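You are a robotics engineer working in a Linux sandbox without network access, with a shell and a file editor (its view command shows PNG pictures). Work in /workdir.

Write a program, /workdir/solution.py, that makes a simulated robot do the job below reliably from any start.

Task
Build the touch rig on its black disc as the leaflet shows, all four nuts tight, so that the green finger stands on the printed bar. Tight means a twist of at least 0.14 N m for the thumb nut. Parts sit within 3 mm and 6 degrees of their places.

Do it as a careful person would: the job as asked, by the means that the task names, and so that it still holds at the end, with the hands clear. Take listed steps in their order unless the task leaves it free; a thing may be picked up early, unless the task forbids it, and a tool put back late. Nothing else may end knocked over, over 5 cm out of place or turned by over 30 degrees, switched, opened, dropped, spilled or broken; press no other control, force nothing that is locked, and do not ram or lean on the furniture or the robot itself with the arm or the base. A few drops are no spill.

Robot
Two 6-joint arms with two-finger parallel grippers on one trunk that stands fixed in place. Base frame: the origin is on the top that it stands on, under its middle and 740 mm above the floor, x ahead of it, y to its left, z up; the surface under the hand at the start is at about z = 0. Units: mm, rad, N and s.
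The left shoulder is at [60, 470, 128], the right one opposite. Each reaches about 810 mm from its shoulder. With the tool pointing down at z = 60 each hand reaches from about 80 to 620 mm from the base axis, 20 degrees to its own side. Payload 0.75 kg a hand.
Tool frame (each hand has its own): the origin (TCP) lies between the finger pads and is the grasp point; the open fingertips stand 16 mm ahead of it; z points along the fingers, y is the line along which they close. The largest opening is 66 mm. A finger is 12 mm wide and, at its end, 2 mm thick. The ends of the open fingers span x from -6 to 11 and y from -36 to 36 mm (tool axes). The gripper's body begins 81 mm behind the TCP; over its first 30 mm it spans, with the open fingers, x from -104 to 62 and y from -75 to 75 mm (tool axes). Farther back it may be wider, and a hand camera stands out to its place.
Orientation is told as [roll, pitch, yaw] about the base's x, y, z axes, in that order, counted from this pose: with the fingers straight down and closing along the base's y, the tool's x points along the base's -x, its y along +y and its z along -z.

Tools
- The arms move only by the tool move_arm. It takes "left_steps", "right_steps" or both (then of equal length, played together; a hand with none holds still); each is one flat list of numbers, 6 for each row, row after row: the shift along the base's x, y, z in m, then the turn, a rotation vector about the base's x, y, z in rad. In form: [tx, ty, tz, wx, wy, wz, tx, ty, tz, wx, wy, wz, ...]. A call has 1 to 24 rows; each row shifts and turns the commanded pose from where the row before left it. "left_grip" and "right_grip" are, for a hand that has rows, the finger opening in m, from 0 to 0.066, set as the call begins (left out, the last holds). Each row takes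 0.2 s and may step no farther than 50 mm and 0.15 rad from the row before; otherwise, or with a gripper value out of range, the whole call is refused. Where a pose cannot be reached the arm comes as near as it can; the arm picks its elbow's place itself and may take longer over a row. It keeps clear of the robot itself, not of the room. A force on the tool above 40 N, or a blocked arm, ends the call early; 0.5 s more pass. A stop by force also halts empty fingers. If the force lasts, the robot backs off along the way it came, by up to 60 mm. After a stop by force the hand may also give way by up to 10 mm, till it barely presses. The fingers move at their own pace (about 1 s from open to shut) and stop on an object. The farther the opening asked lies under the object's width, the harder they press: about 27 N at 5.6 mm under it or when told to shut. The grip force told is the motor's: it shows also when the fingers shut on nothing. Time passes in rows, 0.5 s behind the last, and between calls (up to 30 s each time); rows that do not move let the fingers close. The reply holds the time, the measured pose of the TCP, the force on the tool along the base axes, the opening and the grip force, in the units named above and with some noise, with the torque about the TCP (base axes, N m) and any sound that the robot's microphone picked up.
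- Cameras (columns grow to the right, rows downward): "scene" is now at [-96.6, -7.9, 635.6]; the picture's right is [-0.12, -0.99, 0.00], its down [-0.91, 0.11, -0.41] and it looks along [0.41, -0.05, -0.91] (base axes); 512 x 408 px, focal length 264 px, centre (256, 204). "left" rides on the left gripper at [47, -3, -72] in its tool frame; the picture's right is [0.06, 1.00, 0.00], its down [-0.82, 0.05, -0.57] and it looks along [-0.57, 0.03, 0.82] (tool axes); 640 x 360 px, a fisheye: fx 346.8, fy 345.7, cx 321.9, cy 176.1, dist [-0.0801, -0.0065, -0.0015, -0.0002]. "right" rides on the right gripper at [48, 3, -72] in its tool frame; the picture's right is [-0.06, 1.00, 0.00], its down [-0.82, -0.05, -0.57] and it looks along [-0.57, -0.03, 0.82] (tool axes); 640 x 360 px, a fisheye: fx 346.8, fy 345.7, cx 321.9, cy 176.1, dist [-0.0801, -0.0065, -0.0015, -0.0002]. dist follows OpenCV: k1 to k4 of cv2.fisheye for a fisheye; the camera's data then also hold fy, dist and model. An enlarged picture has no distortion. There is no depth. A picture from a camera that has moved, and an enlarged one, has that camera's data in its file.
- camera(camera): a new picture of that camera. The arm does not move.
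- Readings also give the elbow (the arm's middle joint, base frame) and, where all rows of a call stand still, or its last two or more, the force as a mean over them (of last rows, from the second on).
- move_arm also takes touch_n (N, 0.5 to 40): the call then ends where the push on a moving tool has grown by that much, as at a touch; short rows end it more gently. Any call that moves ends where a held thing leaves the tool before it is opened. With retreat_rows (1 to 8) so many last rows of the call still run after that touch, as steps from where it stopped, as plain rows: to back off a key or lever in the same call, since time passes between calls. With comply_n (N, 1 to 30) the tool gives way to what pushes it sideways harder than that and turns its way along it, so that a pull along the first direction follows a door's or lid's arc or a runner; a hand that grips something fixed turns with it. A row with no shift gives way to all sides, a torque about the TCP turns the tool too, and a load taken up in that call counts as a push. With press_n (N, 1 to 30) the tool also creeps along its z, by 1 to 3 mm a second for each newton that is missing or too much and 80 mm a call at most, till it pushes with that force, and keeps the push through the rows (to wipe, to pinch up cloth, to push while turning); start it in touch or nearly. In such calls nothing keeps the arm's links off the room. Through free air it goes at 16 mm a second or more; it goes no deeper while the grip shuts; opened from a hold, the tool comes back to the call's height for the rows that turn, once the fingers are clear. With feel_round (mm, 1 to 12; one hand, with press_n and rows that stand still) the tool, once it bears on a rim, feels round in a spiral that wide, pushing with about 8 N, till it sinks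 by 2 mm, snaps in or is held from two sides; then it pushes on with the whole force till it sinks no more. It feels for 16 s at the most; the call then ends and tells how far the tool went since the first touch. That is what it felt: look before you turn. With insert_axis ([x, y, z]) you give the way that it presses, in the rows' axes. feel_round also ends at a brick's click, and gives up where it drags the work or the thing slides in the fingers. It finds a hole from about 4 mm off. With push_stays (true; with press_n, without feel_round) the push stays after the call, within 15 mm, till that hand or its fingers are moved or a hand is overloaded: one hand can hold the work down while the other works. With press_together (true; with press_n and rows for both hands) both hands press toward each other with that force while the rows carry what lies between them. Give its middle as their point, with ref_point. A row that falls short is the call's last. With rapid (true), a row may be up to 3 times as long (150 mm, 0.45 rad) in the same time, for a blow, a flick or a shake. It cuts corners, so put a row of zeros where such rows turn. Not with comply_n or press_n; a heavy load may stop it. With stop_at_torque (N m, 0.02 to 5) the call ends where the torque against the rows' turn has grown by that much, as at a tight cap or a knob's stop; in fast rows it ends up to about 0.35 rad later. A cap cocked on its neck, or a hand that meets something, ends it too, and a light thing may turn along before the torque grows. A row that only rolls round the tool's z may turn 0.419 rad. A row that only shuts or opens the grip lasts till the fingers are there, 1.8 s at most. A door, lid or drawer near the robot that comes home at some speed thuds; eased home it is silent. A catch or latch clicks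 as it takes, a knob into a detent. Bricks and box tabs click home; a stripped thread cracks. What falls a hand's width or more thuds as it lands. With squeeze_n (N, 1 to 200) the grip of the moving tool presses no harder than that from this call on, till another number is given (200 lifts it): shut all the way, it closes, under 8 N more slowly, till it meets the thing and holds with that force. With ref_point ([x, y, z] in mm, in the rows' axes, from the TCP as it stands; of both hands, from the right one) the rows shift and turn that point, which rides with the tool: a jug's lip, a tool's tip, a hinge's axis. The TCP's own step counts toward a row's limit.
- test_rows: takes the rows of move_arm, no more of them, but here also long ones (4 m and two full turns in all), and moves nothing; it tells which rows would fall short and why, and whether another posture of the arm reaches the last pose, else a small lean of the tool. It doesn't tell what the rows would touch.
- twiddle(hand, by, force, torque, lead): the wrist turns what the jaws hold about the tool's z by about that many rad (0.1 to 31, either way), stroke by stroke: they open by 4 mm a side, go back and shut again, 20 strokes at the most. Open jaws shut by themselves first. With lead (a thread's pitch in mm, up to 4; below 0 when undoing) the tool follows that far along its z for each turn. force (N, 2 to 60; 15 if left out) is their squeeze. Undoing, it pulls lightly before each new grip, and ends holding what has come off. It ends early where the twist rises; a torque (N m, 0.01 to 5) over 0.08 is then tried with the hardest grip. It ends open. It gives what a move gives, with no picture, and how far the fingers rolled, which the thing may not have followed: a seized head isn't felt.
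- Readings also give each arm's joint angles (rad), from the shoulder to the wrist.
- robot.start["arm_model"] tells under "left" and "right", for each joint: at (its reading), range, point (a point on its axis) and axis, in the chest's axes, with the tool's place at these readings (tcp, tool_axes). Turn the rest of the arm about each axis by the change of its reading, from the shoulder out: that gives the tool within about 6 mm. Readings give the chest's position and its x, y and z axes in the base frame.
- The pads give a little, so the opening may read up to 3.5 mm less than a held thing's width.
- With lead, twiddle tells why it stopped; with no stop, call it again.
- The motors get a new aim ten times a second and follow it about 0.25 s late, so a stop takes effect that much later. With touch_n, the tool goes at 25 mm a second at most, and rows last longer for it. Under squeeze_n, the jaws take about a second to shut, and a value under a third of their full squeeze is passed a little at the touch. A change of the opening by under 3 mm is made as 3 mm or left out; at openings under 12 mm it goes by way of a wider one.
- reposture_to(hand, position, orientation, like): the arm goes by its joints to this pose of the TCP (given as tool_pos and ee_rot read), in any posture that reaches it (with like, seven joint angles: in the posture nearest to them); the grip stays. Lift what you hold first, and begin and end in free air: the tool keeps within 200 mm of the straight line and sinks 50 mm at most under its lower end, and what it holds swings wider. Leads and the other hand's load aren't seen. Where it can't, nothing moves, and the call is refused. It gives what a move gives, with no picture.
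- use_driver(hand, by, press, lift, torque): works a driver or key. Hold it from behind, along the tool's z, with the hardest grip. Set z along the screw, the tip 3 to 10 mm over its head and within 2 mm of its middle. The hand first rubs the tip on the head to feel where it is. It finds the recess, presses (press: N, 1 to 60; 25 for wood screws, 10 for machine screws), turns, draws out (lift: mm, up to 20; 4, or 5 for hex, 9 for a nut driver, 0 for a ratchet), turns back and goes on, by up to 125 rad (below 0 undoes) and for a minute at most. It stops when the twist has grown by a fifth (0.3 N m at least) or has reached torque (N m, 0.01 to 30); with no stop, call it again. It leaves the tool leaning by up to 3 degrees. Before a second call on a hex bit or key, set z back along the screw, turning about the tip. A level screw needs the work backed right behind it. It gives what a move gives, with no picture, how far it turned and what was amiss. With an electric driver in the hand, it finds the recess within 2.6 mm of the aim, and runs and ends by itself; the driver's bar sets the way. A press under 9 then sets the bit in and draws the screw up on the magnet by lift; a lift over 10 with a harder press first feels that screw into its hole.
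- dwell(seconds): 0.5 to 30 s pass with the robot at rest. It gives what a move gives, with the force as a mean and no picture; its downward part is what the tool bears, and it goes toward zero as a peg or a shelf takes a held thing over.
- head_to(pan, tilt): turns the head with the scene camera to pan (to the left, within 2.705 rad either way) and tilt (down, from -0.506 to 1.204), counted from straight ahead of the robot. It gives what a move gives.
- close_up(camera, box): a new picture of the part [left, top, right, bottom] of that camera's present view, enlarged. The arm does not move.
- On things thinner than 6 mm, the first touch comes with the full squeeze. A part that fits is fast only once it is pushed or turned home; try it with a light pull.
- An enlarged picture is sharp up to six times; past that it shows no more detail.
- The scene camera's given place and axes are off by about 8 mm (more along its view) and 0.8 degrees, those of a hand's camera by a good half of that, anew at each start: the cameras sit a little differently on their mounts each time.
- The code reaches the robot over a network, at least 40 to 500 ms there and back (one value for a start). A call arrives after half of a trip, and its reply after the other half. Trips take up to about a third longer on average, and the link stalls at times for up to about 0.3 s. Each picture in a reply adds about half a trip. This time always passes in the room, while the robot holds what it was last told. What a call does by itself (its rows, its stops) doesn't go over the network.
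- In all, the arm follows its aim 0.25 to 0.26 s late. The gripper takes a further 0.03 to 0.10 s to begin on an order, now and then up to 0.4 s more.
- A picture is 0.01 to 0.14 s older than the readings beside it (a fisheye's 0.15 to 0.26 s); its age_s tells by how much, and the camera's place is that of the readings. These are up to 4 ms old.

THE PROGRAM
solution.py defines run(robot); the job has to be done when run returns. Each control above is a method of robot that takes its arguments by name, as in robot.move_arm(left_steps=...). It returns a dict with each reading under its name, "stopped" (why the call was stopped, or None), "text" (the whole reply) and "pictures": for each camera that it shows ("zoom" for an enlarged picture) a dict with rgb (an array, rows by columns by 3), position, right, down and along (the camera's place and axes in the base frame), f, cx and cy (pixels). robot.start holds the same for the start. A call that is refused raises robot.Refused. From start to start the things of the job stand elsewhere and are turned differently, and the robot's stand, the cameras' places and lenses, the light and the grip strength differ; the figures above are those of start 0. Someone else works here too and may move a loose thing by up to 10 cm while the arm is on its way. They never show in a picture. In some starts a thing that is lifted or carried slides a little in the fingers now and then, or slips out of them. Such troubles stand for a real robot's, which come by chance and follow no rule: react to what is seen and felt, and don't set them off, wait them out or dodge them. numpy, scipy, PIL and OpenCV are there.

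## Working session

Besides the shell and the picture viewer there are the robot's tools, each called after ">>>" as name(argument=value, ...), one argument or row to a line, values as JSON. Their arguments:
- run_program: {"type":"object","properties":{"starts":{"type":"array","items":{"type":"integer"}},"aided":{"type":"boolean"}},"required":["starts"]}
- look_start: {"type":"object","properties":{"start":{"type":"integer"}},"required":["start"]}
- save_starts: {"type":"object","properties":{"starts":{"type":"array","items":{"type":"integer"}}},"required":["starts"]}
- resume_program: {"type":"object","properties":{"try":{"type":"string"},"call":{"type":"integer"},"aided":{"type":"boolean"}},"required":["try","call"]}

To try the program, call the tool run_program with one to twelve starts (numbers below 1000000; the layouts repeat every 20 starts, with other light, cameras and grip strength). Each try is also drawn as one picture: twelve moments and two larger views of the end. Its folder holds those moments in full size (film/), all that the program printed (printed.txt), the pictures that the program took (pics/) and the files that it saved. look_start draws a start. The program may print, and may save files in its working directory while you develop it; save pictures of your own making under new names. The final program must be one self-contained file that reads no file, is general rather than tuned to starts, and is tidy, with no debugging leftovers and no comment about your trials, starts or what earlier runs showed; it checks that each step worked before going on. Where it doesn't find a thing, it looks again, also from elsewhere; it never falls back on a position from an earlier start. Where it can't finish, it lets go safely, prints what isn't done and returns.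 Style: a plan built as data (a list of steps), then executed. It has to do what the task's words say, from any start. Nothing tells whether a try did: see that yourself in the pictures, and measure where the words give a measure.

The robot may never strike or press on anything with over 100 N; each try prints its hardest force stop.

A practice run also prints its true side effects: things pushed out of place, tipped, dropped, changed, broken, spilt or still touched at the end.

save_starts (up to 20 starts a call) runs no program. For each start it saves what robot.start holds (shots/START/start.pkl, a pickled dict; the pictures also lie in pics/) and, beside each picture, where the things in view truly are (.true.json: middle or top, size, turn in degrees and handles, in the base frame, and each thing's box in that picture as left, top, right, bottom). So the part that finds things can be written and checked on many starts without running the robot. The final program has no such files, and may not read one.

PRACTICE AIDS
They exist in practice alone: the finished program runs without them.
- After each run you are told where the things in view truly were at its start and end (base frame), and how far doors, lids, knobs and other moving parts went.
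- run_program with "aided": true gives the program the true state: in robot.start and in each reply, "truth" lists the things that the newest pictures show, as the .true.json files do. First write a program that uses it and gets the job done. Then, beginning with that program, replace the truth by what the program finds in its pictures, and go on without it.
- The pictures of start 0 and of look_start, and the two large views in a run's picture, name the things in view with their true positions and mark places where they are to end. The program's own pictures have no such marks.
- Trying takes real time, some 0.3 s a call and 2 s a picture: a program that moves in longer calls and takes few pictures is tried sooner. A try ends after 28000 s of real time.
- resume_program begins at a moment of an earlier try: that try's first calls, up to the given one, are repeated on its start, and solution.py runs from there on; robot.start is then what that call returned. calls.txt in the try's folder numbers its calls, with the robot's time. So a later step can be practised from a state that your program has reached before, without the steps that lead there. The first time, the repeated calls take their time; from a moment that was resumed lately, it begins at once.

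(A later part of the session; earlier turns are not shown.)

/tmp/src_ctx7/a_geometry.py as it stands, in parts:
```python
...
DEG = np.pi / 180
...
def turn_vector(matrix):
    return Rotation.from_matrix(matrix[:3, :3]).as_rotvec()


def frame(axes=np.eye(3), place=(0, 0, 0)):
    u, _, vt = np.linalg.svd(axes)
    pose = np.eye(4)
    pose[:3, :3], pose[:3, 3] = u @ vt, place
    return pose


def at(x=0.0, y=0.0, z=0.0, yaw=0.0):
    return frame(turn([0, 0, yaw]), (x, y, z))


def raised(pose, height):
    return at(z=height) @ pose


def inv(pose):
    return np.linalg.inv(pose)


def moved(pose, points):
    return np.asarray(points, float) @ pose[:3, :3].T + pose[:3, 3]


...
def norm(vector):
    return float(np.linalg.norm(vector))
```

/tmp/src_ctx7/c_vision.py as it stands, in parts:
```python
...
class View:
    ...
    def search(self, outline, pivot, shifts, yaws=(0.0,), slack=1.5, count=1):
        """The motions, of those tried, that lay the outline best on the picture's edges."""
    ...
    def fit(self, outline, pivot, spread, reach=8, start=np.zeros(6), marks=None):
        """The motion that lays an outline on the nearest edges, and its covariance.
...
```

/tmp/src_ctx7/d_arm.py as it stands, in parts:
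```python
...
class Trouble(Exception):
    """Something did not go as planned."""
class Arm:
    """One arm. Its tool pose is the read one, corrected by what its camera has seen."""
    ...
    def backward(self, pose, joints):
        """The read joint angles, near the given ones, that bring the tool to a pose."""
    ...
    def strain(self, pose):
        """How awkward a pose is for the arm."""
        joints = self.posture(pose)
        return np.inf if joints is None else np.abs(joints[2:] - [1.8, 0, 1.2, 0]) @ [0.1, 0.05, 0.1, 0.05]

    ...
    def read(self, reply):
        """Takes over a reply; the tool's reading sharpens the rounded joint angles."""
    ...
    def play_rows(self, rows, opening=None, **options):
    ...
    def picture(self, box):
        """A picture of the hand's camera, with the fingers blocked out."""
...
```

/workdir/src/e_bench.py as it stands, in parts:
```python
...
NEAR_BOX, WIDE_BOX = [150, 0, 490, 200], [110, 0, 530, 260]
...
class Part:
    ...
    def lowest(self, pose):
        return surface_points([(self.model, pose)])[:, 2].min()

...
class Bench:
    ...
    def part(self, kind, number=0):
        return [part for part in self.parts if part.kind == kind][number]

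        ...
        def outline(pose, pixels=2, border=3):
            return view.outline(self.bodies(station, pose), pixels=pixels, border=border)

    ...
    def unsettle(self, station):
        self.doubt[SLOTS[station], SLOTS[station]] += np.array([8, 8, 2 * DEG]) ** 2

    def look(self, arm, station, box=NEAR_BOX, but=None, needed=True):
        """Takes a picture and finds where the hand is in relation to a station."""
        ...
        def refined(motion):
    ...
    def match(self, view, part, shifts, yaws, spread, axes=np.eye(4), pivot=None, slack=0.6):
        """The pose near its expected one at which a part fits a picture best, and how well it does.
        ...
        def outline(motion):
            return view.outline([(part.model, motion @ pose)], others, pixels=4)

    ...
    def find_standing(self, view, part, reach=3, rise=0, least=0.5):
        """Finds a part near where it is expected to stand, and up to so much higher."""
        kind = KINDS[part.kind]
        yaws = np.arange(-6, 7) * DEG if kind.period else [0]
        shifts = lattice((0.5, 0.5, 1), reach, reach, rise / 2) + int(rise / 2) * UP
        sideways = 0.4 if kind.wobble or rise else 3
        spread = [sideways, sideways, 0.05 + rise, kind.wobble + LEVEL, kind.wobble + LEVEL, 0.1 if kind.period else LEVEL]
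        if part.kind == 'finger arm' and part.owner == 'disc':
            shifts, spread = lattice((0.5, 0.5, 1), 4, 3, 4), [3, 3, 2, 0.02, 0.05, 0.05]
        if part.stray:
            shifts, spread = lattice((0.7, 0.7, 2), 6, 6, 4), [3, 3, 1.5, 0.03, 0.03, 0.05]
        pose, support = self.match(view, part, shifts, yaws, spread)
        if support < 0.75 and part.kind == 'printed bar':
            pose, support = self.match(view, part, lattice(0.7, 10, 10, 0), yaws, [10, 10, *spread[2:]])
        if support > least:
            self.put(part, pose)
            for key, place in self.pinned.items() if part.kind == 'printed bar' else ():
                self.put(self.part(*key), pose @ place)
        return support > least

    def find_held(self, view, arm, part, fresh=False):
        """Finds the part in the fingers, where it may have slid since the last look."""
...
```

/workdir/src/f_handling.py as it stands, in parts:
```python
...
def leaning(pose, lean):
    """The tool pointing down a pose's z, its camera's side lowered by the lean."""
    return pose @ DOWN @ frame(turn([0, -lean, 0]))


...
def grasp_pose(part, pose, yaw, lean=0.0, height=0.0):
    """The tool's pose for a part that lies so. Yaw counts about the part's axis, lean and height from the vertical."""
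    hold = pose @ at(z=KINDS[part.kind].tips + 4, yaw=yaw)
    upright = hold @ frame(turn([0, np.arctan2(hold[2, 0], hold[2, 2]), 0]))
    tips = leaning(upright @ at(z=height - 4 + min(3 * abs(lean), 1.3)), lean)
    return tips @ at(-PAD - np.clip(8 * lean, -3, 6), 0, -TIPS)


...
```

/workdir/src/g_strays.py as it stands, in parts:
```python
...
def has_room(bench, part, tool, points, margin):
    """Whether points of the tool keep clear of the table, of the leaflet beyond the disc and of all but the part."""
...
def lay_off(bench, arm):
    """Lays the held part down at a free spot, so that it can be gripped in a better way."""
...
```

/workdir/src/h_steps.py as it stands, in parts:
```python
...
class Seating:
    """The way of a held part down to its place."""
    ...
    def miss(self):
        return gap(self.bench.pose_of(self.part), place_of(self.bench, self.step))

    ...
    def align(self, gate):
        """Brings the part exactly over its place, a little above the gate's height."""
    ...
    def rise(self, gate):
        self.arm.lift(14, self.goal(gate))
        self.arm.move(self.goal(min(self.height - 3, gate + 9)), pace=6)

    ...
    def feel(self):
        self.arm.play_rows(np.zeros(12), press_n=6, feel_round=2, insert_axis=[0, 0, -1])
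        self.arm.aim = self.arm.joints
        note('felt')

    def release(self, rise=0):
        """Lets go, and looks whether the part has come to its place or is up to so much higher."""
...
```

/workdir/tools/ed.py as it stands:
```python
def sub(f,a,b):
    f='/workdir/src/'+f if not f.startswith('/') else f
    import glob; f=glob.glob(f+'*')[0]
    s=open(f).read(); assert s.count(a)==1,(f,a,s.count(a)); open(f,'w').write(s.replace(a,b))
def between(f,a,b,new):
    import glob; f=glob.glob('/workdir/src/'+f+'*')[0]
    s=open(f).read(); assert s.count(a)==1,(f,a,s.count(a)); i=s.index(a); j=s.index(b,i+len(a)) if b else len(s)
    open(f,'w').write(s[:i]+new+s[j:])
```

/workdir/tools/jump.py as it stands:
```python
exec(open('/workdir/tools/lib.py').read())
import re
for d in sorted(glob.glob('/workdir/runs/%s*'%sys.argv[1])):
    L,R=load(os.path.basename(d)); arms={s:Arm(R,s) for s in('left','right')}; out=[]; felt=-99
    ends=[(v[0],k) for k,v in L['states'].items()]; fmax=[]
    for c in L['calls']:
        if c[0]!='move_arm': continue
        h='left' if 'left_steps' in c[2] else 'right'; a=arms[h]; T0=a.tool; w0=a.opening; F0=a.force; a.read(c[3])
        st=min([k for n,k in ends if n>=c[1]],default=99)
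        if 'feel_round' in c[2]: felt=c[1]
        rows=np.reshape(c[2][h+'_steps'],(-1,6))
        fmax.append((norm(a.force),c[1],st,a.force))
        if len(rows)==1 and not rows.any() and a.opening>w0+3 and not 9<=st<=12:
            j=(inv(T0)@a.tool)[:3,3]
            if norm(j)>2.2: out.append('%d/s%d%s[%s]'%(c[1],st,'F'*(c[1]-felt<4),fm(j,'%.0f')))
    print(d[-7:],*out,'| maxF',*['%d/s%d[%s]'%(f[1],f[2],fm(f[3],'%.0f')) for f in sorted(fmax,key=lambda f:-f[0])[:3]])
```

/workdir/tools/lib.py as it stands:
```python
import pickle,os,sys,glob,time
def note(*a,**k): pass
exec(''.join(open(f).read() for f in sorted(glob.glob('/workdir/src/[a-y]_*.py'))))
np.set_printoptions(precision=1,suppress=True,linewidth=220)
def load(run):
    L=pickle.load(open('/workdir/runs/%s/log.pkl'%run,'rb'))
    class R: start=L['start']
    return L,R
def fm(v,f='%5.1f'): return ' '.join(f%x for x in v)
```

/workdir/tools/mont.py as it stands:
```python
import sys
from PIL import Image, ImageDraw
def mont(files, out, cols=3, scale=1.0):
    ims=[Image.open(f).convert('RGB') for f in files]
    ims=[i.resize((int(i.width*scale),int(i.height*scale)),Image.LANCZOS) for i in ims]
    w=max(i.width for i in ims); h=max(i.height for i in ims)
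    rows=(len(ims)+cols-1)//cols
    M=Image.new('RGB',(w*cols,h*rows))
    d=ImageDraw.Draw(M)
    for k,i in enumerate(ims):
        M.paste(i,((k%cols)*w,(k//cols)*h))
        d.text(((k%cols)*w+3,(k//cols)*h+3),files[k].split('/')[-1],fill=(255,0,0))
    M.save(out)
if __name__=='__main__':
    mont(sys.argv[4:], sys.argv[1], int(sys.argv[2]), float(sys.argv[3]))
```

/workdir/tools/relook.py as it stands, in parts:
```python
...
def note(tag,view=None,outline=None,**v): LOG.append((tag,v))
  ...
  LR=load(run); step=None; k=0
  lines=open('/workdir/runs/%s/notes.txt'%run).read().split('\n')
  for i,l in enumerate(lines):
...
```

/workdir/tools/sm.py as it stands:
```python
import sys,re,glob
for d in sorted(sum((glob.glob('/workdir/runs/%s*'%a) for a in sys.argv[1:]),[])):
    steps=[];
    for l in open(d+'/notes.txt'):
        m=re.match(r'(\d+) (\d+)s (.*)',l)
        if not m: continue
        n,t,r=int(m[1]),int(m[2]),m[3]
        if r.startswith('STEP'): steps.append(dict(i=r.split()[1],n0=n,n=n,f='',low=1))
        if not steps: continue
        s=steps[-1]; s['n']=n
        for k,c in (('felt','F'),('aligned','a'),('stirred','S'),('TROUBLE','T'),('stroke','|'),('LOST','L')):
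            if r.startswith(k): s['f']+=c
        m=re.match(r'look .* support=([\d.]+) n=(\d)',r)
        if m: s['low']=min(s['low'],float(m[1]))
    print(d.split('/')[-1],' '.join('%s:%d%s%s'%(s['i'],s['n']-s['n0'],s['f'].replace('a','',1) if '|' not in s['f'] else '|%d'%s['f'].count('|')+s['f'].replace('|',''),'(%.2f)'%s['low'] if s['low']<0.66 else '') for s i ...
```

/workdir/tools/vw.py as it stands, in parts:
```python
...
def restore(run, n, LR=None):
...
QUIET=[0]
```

```bash
cd /workdir && awk '/STEP 1 /{f=1} /STEP 2 /{f=0} f' runs/034_start105/notes.txt | grep -v push | cut -c1-140; cat > /tmp/rp.py <<'EOF'
exec(open('/workdir/tools/vw.py').read())
import re
LR=load('034_start105')
n=[int(l.split()[0]) for l in open('/workdir/runs/034_start105/notes.txt') if ' held ' in l][1]
b,c,pic=restore('034_start105',n,LR); arm=b.arms['left']; part=b.part('spacer',1); M=Arm(LR[1],'left').mount
for k in (60,65,67,73,86,89,93,97,103,107,113,116,122):
    f='/workdir/runs/033_start105/pics/%03d_zoom'%k; p=json.load(open(f+'.json')); p['rgb']=np.array(Image.open(f+'.png').convert('RGB')); pic.update(p)
    T=frame(np.array([p[j] for j in('right','down','along')]).T,p['position'])@inv(M)
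    o=arm.offsets; arm.offsets=0*o; arm.joints=arm.backward(T,arm.joints); arm.offsets=o
    print(k,end=' '); QUIET[0]=1
    v=arm.picture(NEAR_BOX) if k==60 else b.look(arm,'disc'); QUIET[0]=0
    b.find_held(v,arm,part,fresh=k==60); cv2.imwrite('/tmp/v%03d.jpg'%k,v.drawn)
EOF
python3 /tmp/rp.py; python3 tools/mont.py /tmp/m.png 3 0.6 /tmp/v060.jpg /tmp/v065.jpg /tmp/v067.jpg /tmp/v073.jpg /tmp/v086.jpg /tmp/v113.jpg
```

```text
52 79s STEP 1 spacer cpu=10.48
56 89s look tray A support=0.95 n=1 rings=0 d=[-1.10 -3.0 4.7] r=[-0.75 0.62 0.31]
56 89s match spacer support=0.94 d=[-0.02 -0.03 0.00] r=[-0.00 -0.00 -0.00]
62 96s grip opening=14.00 off=[-0.34 -0.47 1.47] yaw=-0.00 lean=0.00 height=0.00
63 96s match spacer support=0.86 d=[-1.06 0.52 -0.36] r=[0.00 -1.26 0.00]
63 96s held at=[1.19 0.15 17.2] up=[1.25 -0.28 -57.3]
66 104s look disc support=0.99 n=1 rings=18 d=[-0.29 -0.67 -3.0] r=[0.65 -0.46 0.04]
66 104s match spacer support=0.92 d=[0.22 0.01 -0.19] r=[-0.04 -0.13 0.00]
66 104s seen d=[-1.88 0.29 48.6] r=[1.10 -0.12 0.28] F=[0.10 -2.80 5.4]
68 105s look disc support=0.99 n=1 rings=18 d=[-0.16 -0.33 1.16] r=[-0.01 -0.10 0.00]
68 105s match spacer support=0.91 d=[0.21 0.01 -0.21] r=[-0.05 0.41 0.00]
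68 105s seen d=[-0.61 0.42 42.2] r=[1.11 0.45 0.12] F=[0.70 -5.0 4.1]
70 108s aligned d=[-0.06 0.19 36.3] r=[0.77 0.34 0.02] F=[1.10 -4.3 3.5]
82 120s look disc support=0.90 n=1 rings=8 d=[0.14 0.60 -1.03] r=[0.06 0.06 0.04]
82 120s match spacer support=0.83 d=[-0.07 -0.01 -0.08] r=[-0.00 -0.49 0.00]
82 120s match spacer support=0.83 d=[-0.14 -0.02 -0.14] r=[-0.01 -1.07 0.00]
82 120s seen d=[0.25 0.61 -0.60] r=[-0.31 -0.39 -0.11] F=[1.70 -4.8 14.6]
86 125s look disc support=0.87 n=1 rings=17 d=[0.07 0.23 -1.24] r=[-0.02 0.06 0.04]
86 125s match spacer support=0.97 d=[-0.52 0.24 -0.31] r=[-0.00 -0.00 -0.00]
86 125s PLACED spacer d=[-0.52 0.24 -0.31] r=[-0.00 -0.00 -0.00] seen=True
60 match spacer support=0.84 d=[-0.9  0.5 -0.1] r=[-0. -1. -0.]
65 match spacer support=0.87 d=[ 0.2  0.  -0.1] r=[-0.   0.2 -0. ]
67 match spacer support=0.86 d=[ 0.1  0.  -0.1] r=[-0.  0.  0.]
73 match spacer support=0.89 d=[ 0.1  0.  -0. ] r=[-0.   0.1  0. ]
86 match spacer support=0.83 d=[-0.   0.  -0.1] r=[-0.  -0.1  0. ]
match spacer support=0.83 d=[ 0.1  0.  -0.2] r=[-0.  -0.1  0. ]
89 match spacer support=0.48 d=[ 1.5 -0.1  0.1] r=[ 0.  -0.6 -0. ]
match spacer support=0.95 d=[ 0.3 -0.2 -8.9] r=[-0.3 -0.8  0. ]
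93 match spacer support=0.94 d=[ 0.1  0.1 -0.1] r=[ 0. -0.  0.]
97 match spacer support=0.96 d=[-0.1 -0.1 -0.2] r=[ 0.  -0.5  0. ]
103 match spacer support=0.96 d=[ 0.1  0.  -0.1] r=[-0.   0.2  0. ]
107 match spacer support=0.96 d=[-0.  -0.  -0.1] r=[ 0.  -0.2  0. ]
113 match spacer support=0.96 d=[ 0.1  0.1 -0. ] r=[ 0.   0.1 -0. ]
116 match spacer support=0.96 d=[ 0.2  0.1 -0.1] r=[ 0.1 -1.1  0. ]
122 match spacer support=0.95 d=[-0.1 -0.1 -0.1] r=[ 0.1 -1.   0. ]
```

View /tmp/m.png

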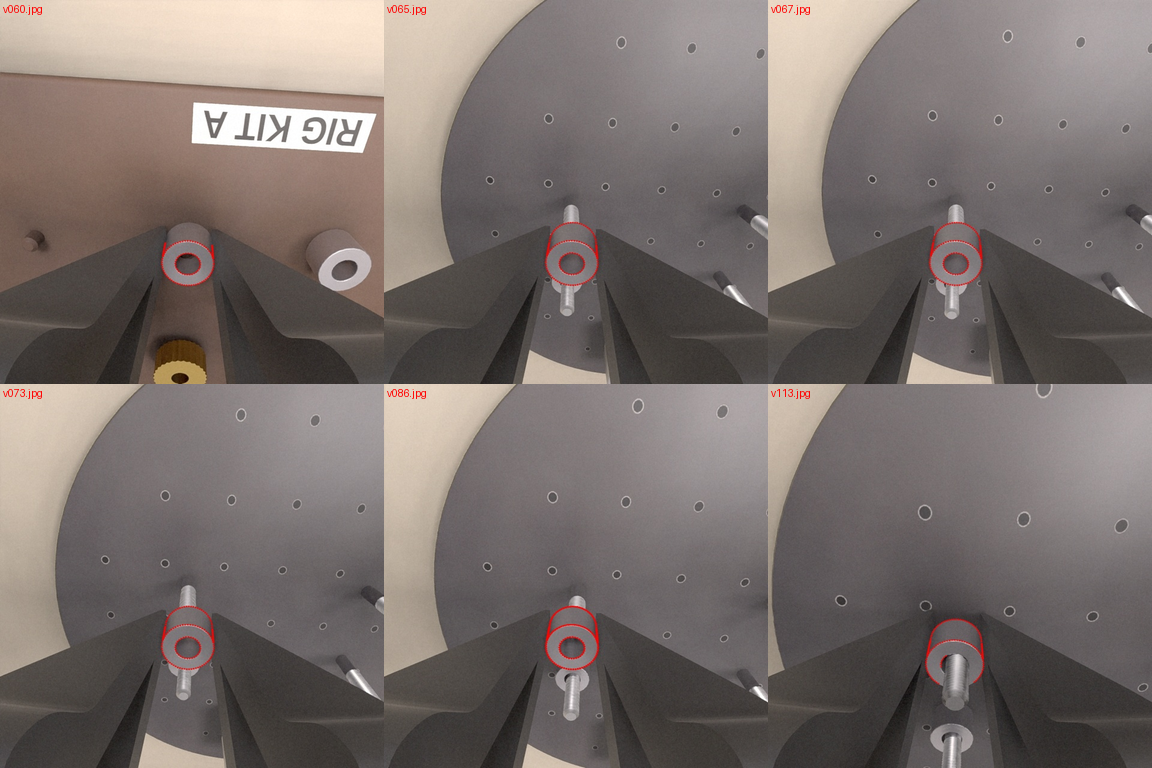

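```bash
cd /workdir && cat > tools/seq.py <<'EOF'
# compact call sequence of a final run around the wide pictures taken out of turn
import sys,glob,os,json
from PIL import Image
run=sys.argv[1]
calls=[l.split() for l in open('/workdir/runs/%s/calls.txt'%run)]
files=sorted(glob.glob('/workdir/runs/%s/pics/*zoom.png'%run),key=lambda f:int(os.path.basename(f).split('_')[0]))
wide=[i for i,f in enumerate(files) if json.load(open(f[:-3]+'json'))['f']<json.load(open(files[0][:-3]+'json'))['f']*0.95]
print(run,'wide:',[os.path.basename(files[i])[:-9] for i in wide])
if len(sys.argv)>2:
    lo,hi=int(sys.argv[2]),int(sys.argv[3]); k=-1; t0=0; n=0
    for c in calls:
        t=float(c[1]) if c[1][0].isdigit() else t0
        if c[-1]=='close_up': k+=1; n=int(os.path.basename(files[k])[:-9]) if k<len(files) else 9999
        if lo<=n<=hi: print('P%d(c%s)'%(n,c[0]) if c[-1]=='close_up' else '%s%.1f'%(c[-1][0],t-t0),end=' ')
        t0=t
EOF
for s in 101 103 109 100; do python3 tools/seq.py 033_start$s; done
```

```text
033_start101 wide: ['012', '015', '333', '335', '338', '343', '347', '517', '867', '1107', '1111', '1115']
033_start103 wide: ['012', '015', '400', '767', '901', '920', '927', '929', '932', '935', '938', '1053', '1057', '1061']
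033_start109 wide: ['012', '015', '370', '773', '926', '928', '931', '935', '939', '945', '1042', '1046', '1050']
033_start100 wide: ['011', '014', '388', '725', '863', '1095', '1098', '1102']
```

```bash
cd /workdir && python3 tools/seq.py 033_start101 190 335 | tail -1; echo; python3 tools/seq.py 033_start103 880 945 | tail -1; echo;  python3 tools/seq.py 033_start109 905 960 | tail -1; echo; pk(){ ls runs/033_start$1/pics/*zoom.png | awk -F/ -v a=$2 -v b=$3 '{n=$NF+0; if(n>=a&&n<=b)print}' | tail -$4; }; python3 tools/mont.py /tmp/m.png 4 0.5 $(pk 101 250 333 4) $(pk 103 880 901 4) $(pk 103 902 930 4) $(pk 109 900 939 6 | sed -n '1,2p;5,6p')
```

```text
P211(c182) m1.3 m1.7 P215(c185) t0.6 m5.5 m1.0 P219(c189) m2.0 m1.3 m1.2 m1.0 m1.0 P226(c195) m1.7 m5.5 m0.8 P230(c199) m1.9 P232(c201) m1.5 m1.0 m1.5 m1.0 P238(c206) m1.5 m1.4 m1.0 P242(c210) m1.7 m1.1 m1.0 m1.0 m1.1 m1.0 m1.3 m1.2 m1.2 m0.8 m0.9 m1.2 m1.2 m1.3 m0.8 m0.9 m1.2 m0.9 m1.2 m0.8 m1.2 m0.9 m1.2 m0.8 m0.9 m1.0 m0.9 m0.8 P273(c239) m1.4 m1.7 P276(c242) t0.7 m5.6 m2.4 P281(c246) m2.3 m1.0 m1.5 m1.2 m1.7 P287(c252) m1.8 m5.5 P291(c255) m1.4 P293(c257) m1.5 m1.0 m1.4 m1.1 P298(c262) m1.6 m1.0 m1.3 m0.8 m1.2 m0.9 m0.8 m1.2 m0.8 m0.9 m1.3 m1.2 m1.3 m0.8 m0.8 P315(c278) m18.6 P318(c280) m1.7 m1.2 m1.3 m1.3 m1.9 m1.6 m1.7 m1.5 m0.8 m2.3 m1.2 m5.5 m0.9 P333(c294) m4.7 P335(c296) t1.6 m4.7 
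P880(c821) m2.0 m1.3 m1.3 m1.1 m1.2 P886(c827) m2.0 m5.5 m1.5 P890(c831) m1.6 m0.9 P893(c834) m1.8 m1.1 m1.1 P897(c838) m1.5 m2.3 m3.1 P901(c842) m4.0 P903(c844) m2.2 m1.1 m1.4 P907(c848) m1.6 m0.9 m0.9 m1.3 m1.0 m0.9 P914(c855) m2.1 m2.3 t0.5 m5.5 P920(c860) m2.0 m1.2 m2.0 m1.6 m5.6 m0.9 P927(c867) m5.0 P929(c869) t1.2 m5.2 P932(c872) t3.6 m3.3 P935(c875) t2.3 m5.6 P938(c878) t5.2 t0.4 m5.0 P942(c882) m2.0 m1.1 P945(c885) m1.6 m1.1 m1.3 
P907(c849) m2.0 m1.5 P910(c852) t0.8 m5.6 m2.8 P915(c856) m2.2 m1.3 m1.4 m1.1 m1.1 m1.2 m1.1 m2.3 m5.5 m2.3 P926(c867) m4.8 P928(c869) t1.0 m5.9 P931(c872) t3.6 m5.5 m0.9 P935(c876) t3.9 m5.6 m3.5 P939(c880) t2.2 m5.5 m5.5 m3.6 P945(c885) t2.7 m5.4 m1.0 P949(c889) m1.9 m1.0 m1.3 m1.0 m0.9 m0.9 m1.1 P957(c897) m1.9 m5.8 m1.0 
```

View /tmp/m.png

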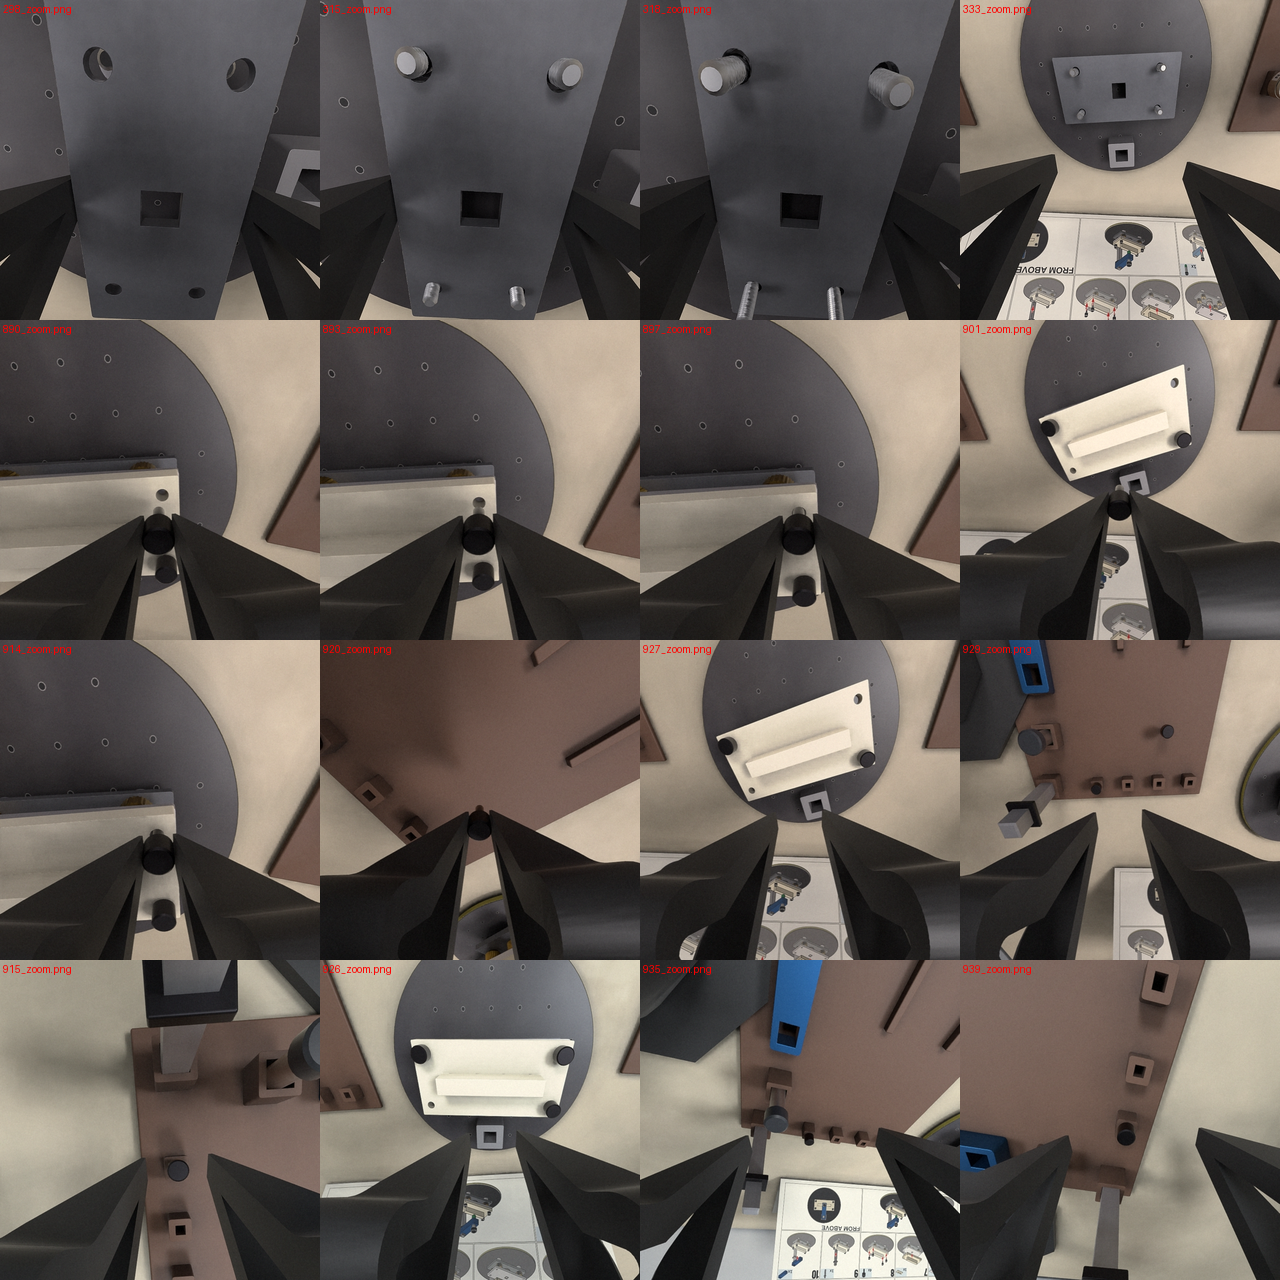

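```bash
cd /workdir && cat > tools/feel.py <<'EOF'
import sys,re,glob
for d in sorted(sum((glob.glob('/workdir/runs/%s*'%a) for a in sys.argv[1:]),[])):
    out=[];last=None;pend=False
    for l in open(d+'/notes.txt'):
        m=re.match(r'\d+ \d+s STEP (\d+)',l)
        if m: st=m[1]
        m=re.match(r'(\d+) (\d+)s seen d=\[(\S+) (\S+) (\S+)\]',l)
        if m:
            if pend: out.append('s%s %.0f>%.0f %ds'%(st,float(last[5]),float(m[5]),int(m[2])-int(last[2]))); pend=False
            last=m
        if ' felt' in l: pend=True
    print(d[-7:],' | '.join(out))
EOF
python3 tools/feel.py 030 032; cat > /tmp/rp.py <<'EOF'
exec(open('/workdir/tools/vw.py').read())
run=[os.path.basename(d) for d in glob.glob('/workdir/runs/02[78]_start3')+glob.glob('/workdir/runs/02[78]_start23') if 'STEP 18' in open(d+'/notes.txt').read()][0]
LR=load(run); t=open('/workdir/runs/%s/notes.txt'%run).read(); t=t[t.index('STEP 18'):]
n=[int(l.split()[0]) for l in t.split('\n') if 'look disc' in l][0]
b,c,pic=restore(run,n,LR); arm=b.arms['right']; part=b.part('printed bar'); M=Arm(LR[1],'right').mount; b.unsettle('disc')
for k in (890,893,897,903,907,914):
    f='/workdir/runs/033_start103/pics/%03d_zoom'%k; p=json.load(open(f+'.json')); p['rgb']=np.array(Image.open(f+'.png').convert('RGB')); pic.update(p)
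    T=frame(np.array([p[j] for j in('right','down','along')]).T,p['position'])@inv(M)
    o=arm.offsets; arm.offsets=0*o; arm.joints=arm.backward(T,arm.joints); arm.offsets=o
    print(k,end=' '); v=b.look(arm,'disc'); b.find_standing(v,part); cv2.imwrite('/tmp/v%03d.jpg'%k,v.drawn)
EOF
python3 /tmp/rp.py | cut -c1-120; python3 tools/mont.py /tmp/m.png 2 0.9 /tmp/v893.jpg /tmp/v897.jpg /tmp/v907.jpg /tmp/v914.jpg
```

```text
start16 s0 26>-1 7s
start17 s0 31>-1 9s | s1 14>-0 5s | s3 13>-1 6s | s5 10>0 4s | s6 9>-1 4s
start18 s3 12>-1 4s | s6 10>-1 9s
start19 s0 24>-1 7s | s4 23>-0 19s | s5 4>-4 11s | s13 8>-2 18s
start21 s1 30>0 16s | s6 4>-1 16s | s13 7>-2 2s
start22 s0 9>-2 19s | s5 6>-0 15s | s13 8>-2 5s
start24 s3 13>2 16s
start26 s4 23>-0 5s
start28 s1 28>-1 7s | s3 12>-2 20s | s6 4>-0 14s | s13 8>-2 4s
start29 
start30 s0 12>-0 6s | s1 24>-1 7s | s4 5>-0 18s | s5 5>-1 7s
start33 s4 23>-0 20s | s5 8>-0 19s
start24 s6 11>-0 19s | s22 7>-0 4s
start26 s13 10>0 7s
start28 s1 24>-1 7s | s3 12>-1 20s | s4 16>-0 21s | s5 6>-0 19s | s6 16>-2 5s
start30 s0 30>-1 8s | s1 22>-1 8s | s6 8>-0 3s | s20 24>-1 19s
start51 s2 13>-0 7s | s4 10>-0 19s | s6 7>-0 19s | s13 8>-1 4s | s14 4>-1 18s
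start52 s6 3>-1 7s
start53 s0 26>-0 10s | s13 9>-2 6s
start54 s0 12>-0 19s | s1 27>-1 7s | s3 13>-1 10s | s5 4>-1 18s
start55 s0 30>-1 10s | s1 10>-1 20s | s4 24>-0 9s
start57 s5 6>-1 19s
start58 s0 23>-0 5s | s1 29>-0 10s | s5 3>-0 18s | s13 9>-1 7s
start59 s1 12>-1 7s | s4 22>-0 21s | s13 9>-0 8s | s20 25>1 7s
890 match printed bar support=0.88 d=[ 0.4 -0.8  0. ] r=[ 0.  -0.  -1.2]
look disc support=0.82 n=4 rings=9 d=[ 0.2 -3.6 -0.7] r=[ 0.6 -0.3 -3.3]
match printed bar support=0.87 d=[-0.  -0.1  0. ] r=[ 0. -0. -0.]
893 look disc support=0.74 n=1 rings=9 d=[ 0.  -0.2 -0.5] r=[ 0.1 -0.   0. ]
match printed bar support=0.46 d=[-3.1 -0.6 -0. ] r=[-0.  0.  0.]
match printed bar support=0.46 d=[-3.1 -0.7 -0. ] r=[-0.  0. -0.]
897 match locating pin support=0.21 d=[-0. -0. -0.] r=[-0. -0.  0.]
look disc support=0.76 n=1 rings=8 d=[0.  0.3 0.2] r=[ 0.1  0.  -0. ]
match printed bar support=0.54 d=[-3.4 -0.8 -0. ] r=[ 0. -0.  0.]
match printed bar support=0.52 d=[-3.4 -0.8 -0. ] r=[-0.  0.  0.]
903 match printed bar support=0.52 d=[ 2.5 -0.4  0. ] r=[ 0.   0.  -0.5]
match printed bar support=0.86 d=[3.6 0.3 0. ] r=[ 0.  -0.   0.7]
look disc support=0.83 n=1 rings=9 d=[ 0.1 -0.3 -0.2] r=[-0.   0.1 -0. ]
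match printed bar support=0.86 d=[-0.  0.  0.] r=[ 0. -0.  0.]
907 look disc support=0.82 n=1 rings=9 d=[0.1 0.1 0. ] r=[0.1 0.1 0. ]
match printed bar support=0.5 d=[-3.1 -0.7 -0. ] r=[-0.  0.  0.]
match printed bar support=0.5 d=[-3.1 -0.7 -0. ] r=[-0.  0.  0.]
914 match printed bar support=0.52 d=[ 1.6  0.2 -0. ] r=[ 0.   0.  -0.9]
match printed bar support=0.87 d=[3.2 0.7 0. ] r=[-0.  -0.  -0.3]
match locating pin support=0.36 d=[-0.1  0.3 -0. ] r=[-0.2 -0.1  0. ]
look disc support=0.77 n=1 rings=8 d=[ 0.2 -0.   0.1] r=[ 0.   0.1 -0. ]
match printed bar support=0.6 d=[-3.5 -0.8 -0. ] r=[-0.   0.   0.2]
match printed bar support=0.6 d=[-3.5 -0.9 -0. ] r=[-0.   0.   0.2]
```

View /tmp/m.png

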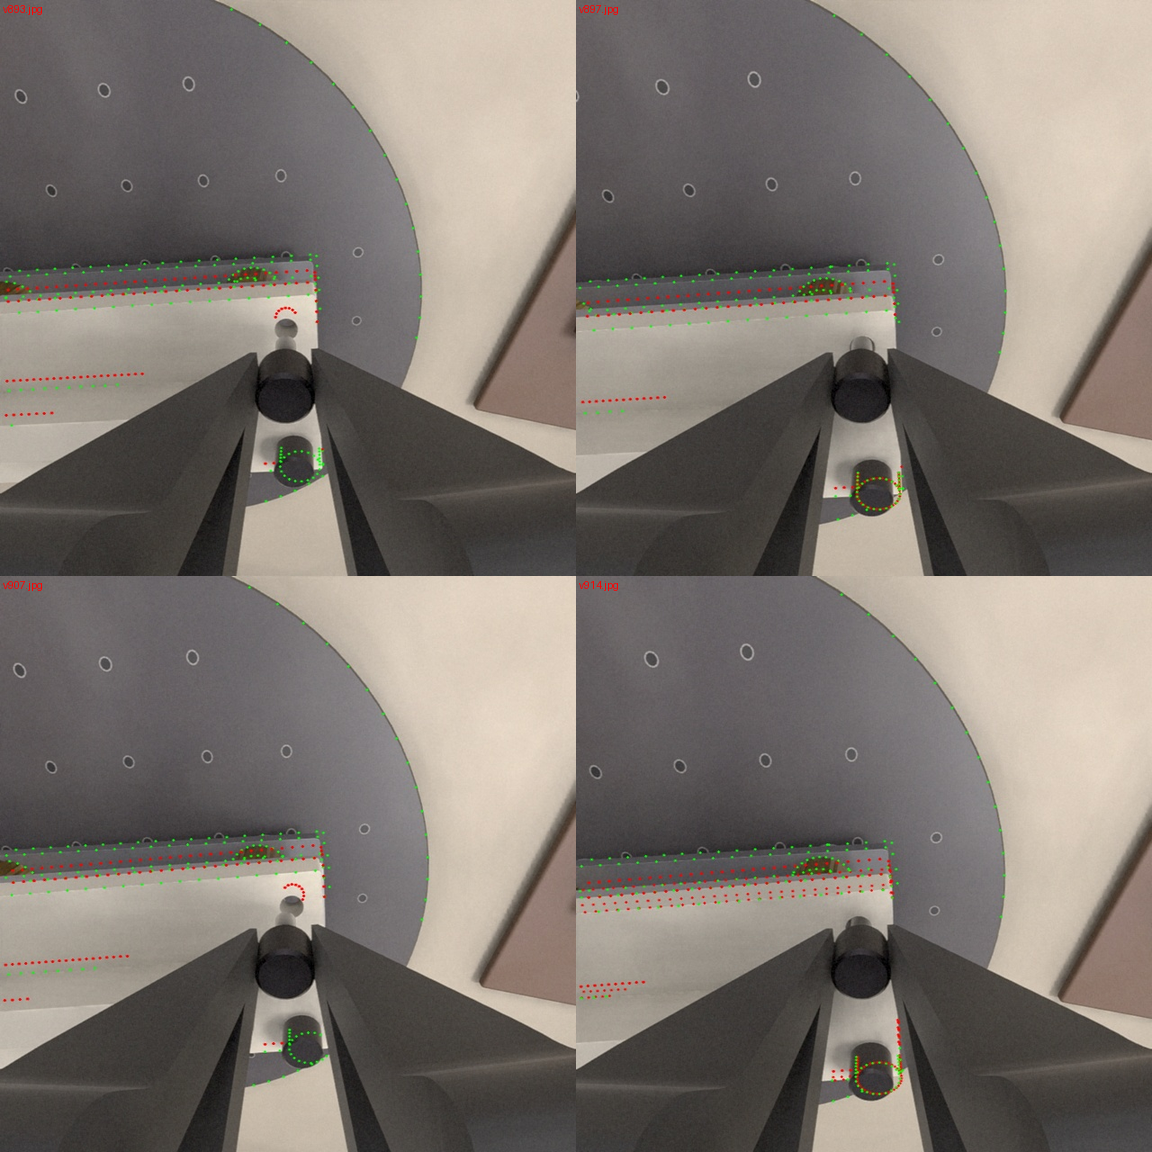

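```bash
cd /workdir && cat > /tmp/e3.py <<'EOF'
exec(open('/workdir/tools/ed.py').read())
between('e_',"        motion = view.search(outline(np.eye(4)), pivot, shifts, yaws, slack)[0]","        note('match ' + part.kind",'''        def refined(motion):
            for reach in (6, 3):
                start = np.r_[moved(motion, pivot) - pivot, turn_vector(motion)]
                motion = view.fit(outline(motion), moved(motion, pivot), spread, reach, start)[0] @ motion
            return view.support(outline(motion), 2), motion

        starts = view.search(outline(np.eye(4)), pivot, shifts, yaws, slack, count=2) + [np.eye(4)]
        support, motion = refined(starts[0])
        for start in starts[1:]:
            if support < 0.85:
                support, motion = max((support, motion), refined(start), key=lambda fit: fit[0])
''')
between('h_',"    def feel(self):","    def release(",'''    def bear(self, **options):
        """Presses the part down with an even force."""
        self.arm.play_rows(np.zeros(18), press_n=6, insert_axis=[0, 0, -1], **options)
        self.arm.aim = self.arm.joints
        note('felt' if options else 'bore')
        self.look()

''')
between('h_',"    gate = seating.kind.depth\n    home =","    else:\n        raise Trouble(f'the {step.kind} does not go in')",'''    gate = depth = seating.kind.depth
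    for trial in range(6):
        home = max(2.6, depth * (0.22 + 0.06 * trial))
        seating.align(gate)
        seating.push()
        seating.look()
        if home < seating.height < depth - 2.5:
            seating.bear()
        if seating.height > home and norm(seating.miss[:2]) < 1.8 and trial % 2 == 0:
            seating.bear(feel_round=2)
            if home < seating.height < gate - 2:
                seating.push()
                seating.look()
        if seating.height < home:
            break
        gate = min(seating.height, depth)
        seating.rise(gate)
''')
between('g_',"        pose = at(*spot - [*moved(pose, part.middle)[:2], part.lowest(pose)]) @ pose","def lay_off(",'''        lowest = moved(leaning(at(), lean), points)[:, 2].min()
        fall = (part.lowest(pose) - lowest) / 3
        pose = at(*spot - [*moved(pose, part.middle)[:2], lowest]) @ pose
        tool = pose @ inv(part.pose)
        if not has_room(bench, part, raised(tool, 5), points, 3):
            continue
        if tilt <= kind.rights * DEG:
            yield tilt + 0.3 * abs(lean) + fall ** 2, tool
        else:
            regrip = grasp_pose(part, pose, np.arctan2(pose[2, 1], pose[2, 0]), 45 * DEG, 3)
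            if has_room(bench, part, regrip, hand, 5):
                yield 2 + 3 * abs(tilt - 87 * DEG) + 3 * arm.strain(regrip) + fall ** 2, tool


''')
EOF
python3 /tmp/e3.py && sed -i "s/(('felt','F'),/(('felt','F'),('bore','B'),/" tools/sm.py && sed -i "s/if ' felt' in l: pend=True/if ' felt' in l or ' bore' in l: pend=l.split()[2][0]/; s/'s%s %.0f>%.0f %ds'%(st,/'%s%s %.0f>%.0f %ds'%(pend,st,/" tools/feel.py && sed -i "s/if 'feel_round' in c\[2\]/if 'press_n' in c[2]/" tools/jump.py && python3 /tmp/rp.py | cut -c1-120 | grep -v pin && cat > tools/e_bear.py <<'EOF'
def experiment(bench):
    push = Seating.push
    Seating.push = lambda self, down_to=0.0: push(self, max(down_to, self.kind.depth * 0.45 if self.height > self.kind.depth - 2 else 0))
EOF
python3 tools/build.py dev "list(range(9))+[13]" - - tools/e_bear.py
```

```text
890 match printed bar support=0.88 d=[ 0.4 -0.8  0. ] r=[ 0.  -0.  -1.2]
look disc support=0.82 n=4 rings=9 d=[ 0.2 -3.6 -0.7] r=[ 0.6 -0.3 -3.3]
match printed bar support=0.87 d=[-0.  -0.1  0. ] r=[ 0. -0. -0.]
893 look disc support=0.74 n=1 rings=9 d=[ 0.  -0.2 -0.5] r=[ 0.1 -0.   0. ]
match printed bar support=0.82 d=[-0.  0.  0.] r=[ 0.  -0.  -0.1]
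look disc support=0.76 n=1 rings=8 d=[0.  0.3 0.2] r=[ 0.1  0.  -0. ]
match printed bar support=0.82 d=[-0.  -0.1  0. ] r=[ 0. -0. -0.]
903 match printed bar support=0.86 d=[ 0.3 -0.4  0. ] r=[ 0.  -0.   0.7]
look disc support=0.83 n=1 rings=9 d=[ 0.2 -0.3 -0.1] r=[ 0.   0.1 -0. ]
match printed bar support=0.86 d=[-0.   0.1  0. ] r=[ 0. -0.  0.]
907 look disc support=0.82 n=1 rings=9 d=[0.1 0.1 0. ] r=[0.1 0.1 0. ]
match printed bar support=0.79 d=[-0.   0.1  0. ] r=[ 0. -0. -0.]
look disc support=0.79 n=1 rings=8 d=[-0.  -0.   0.1] r=[ 0.  -0.1 -0. ]
match printed bar support=0.87 d=[-0.1 -0.1  0. ] r=[ 0.  -0.  -0.3]
```

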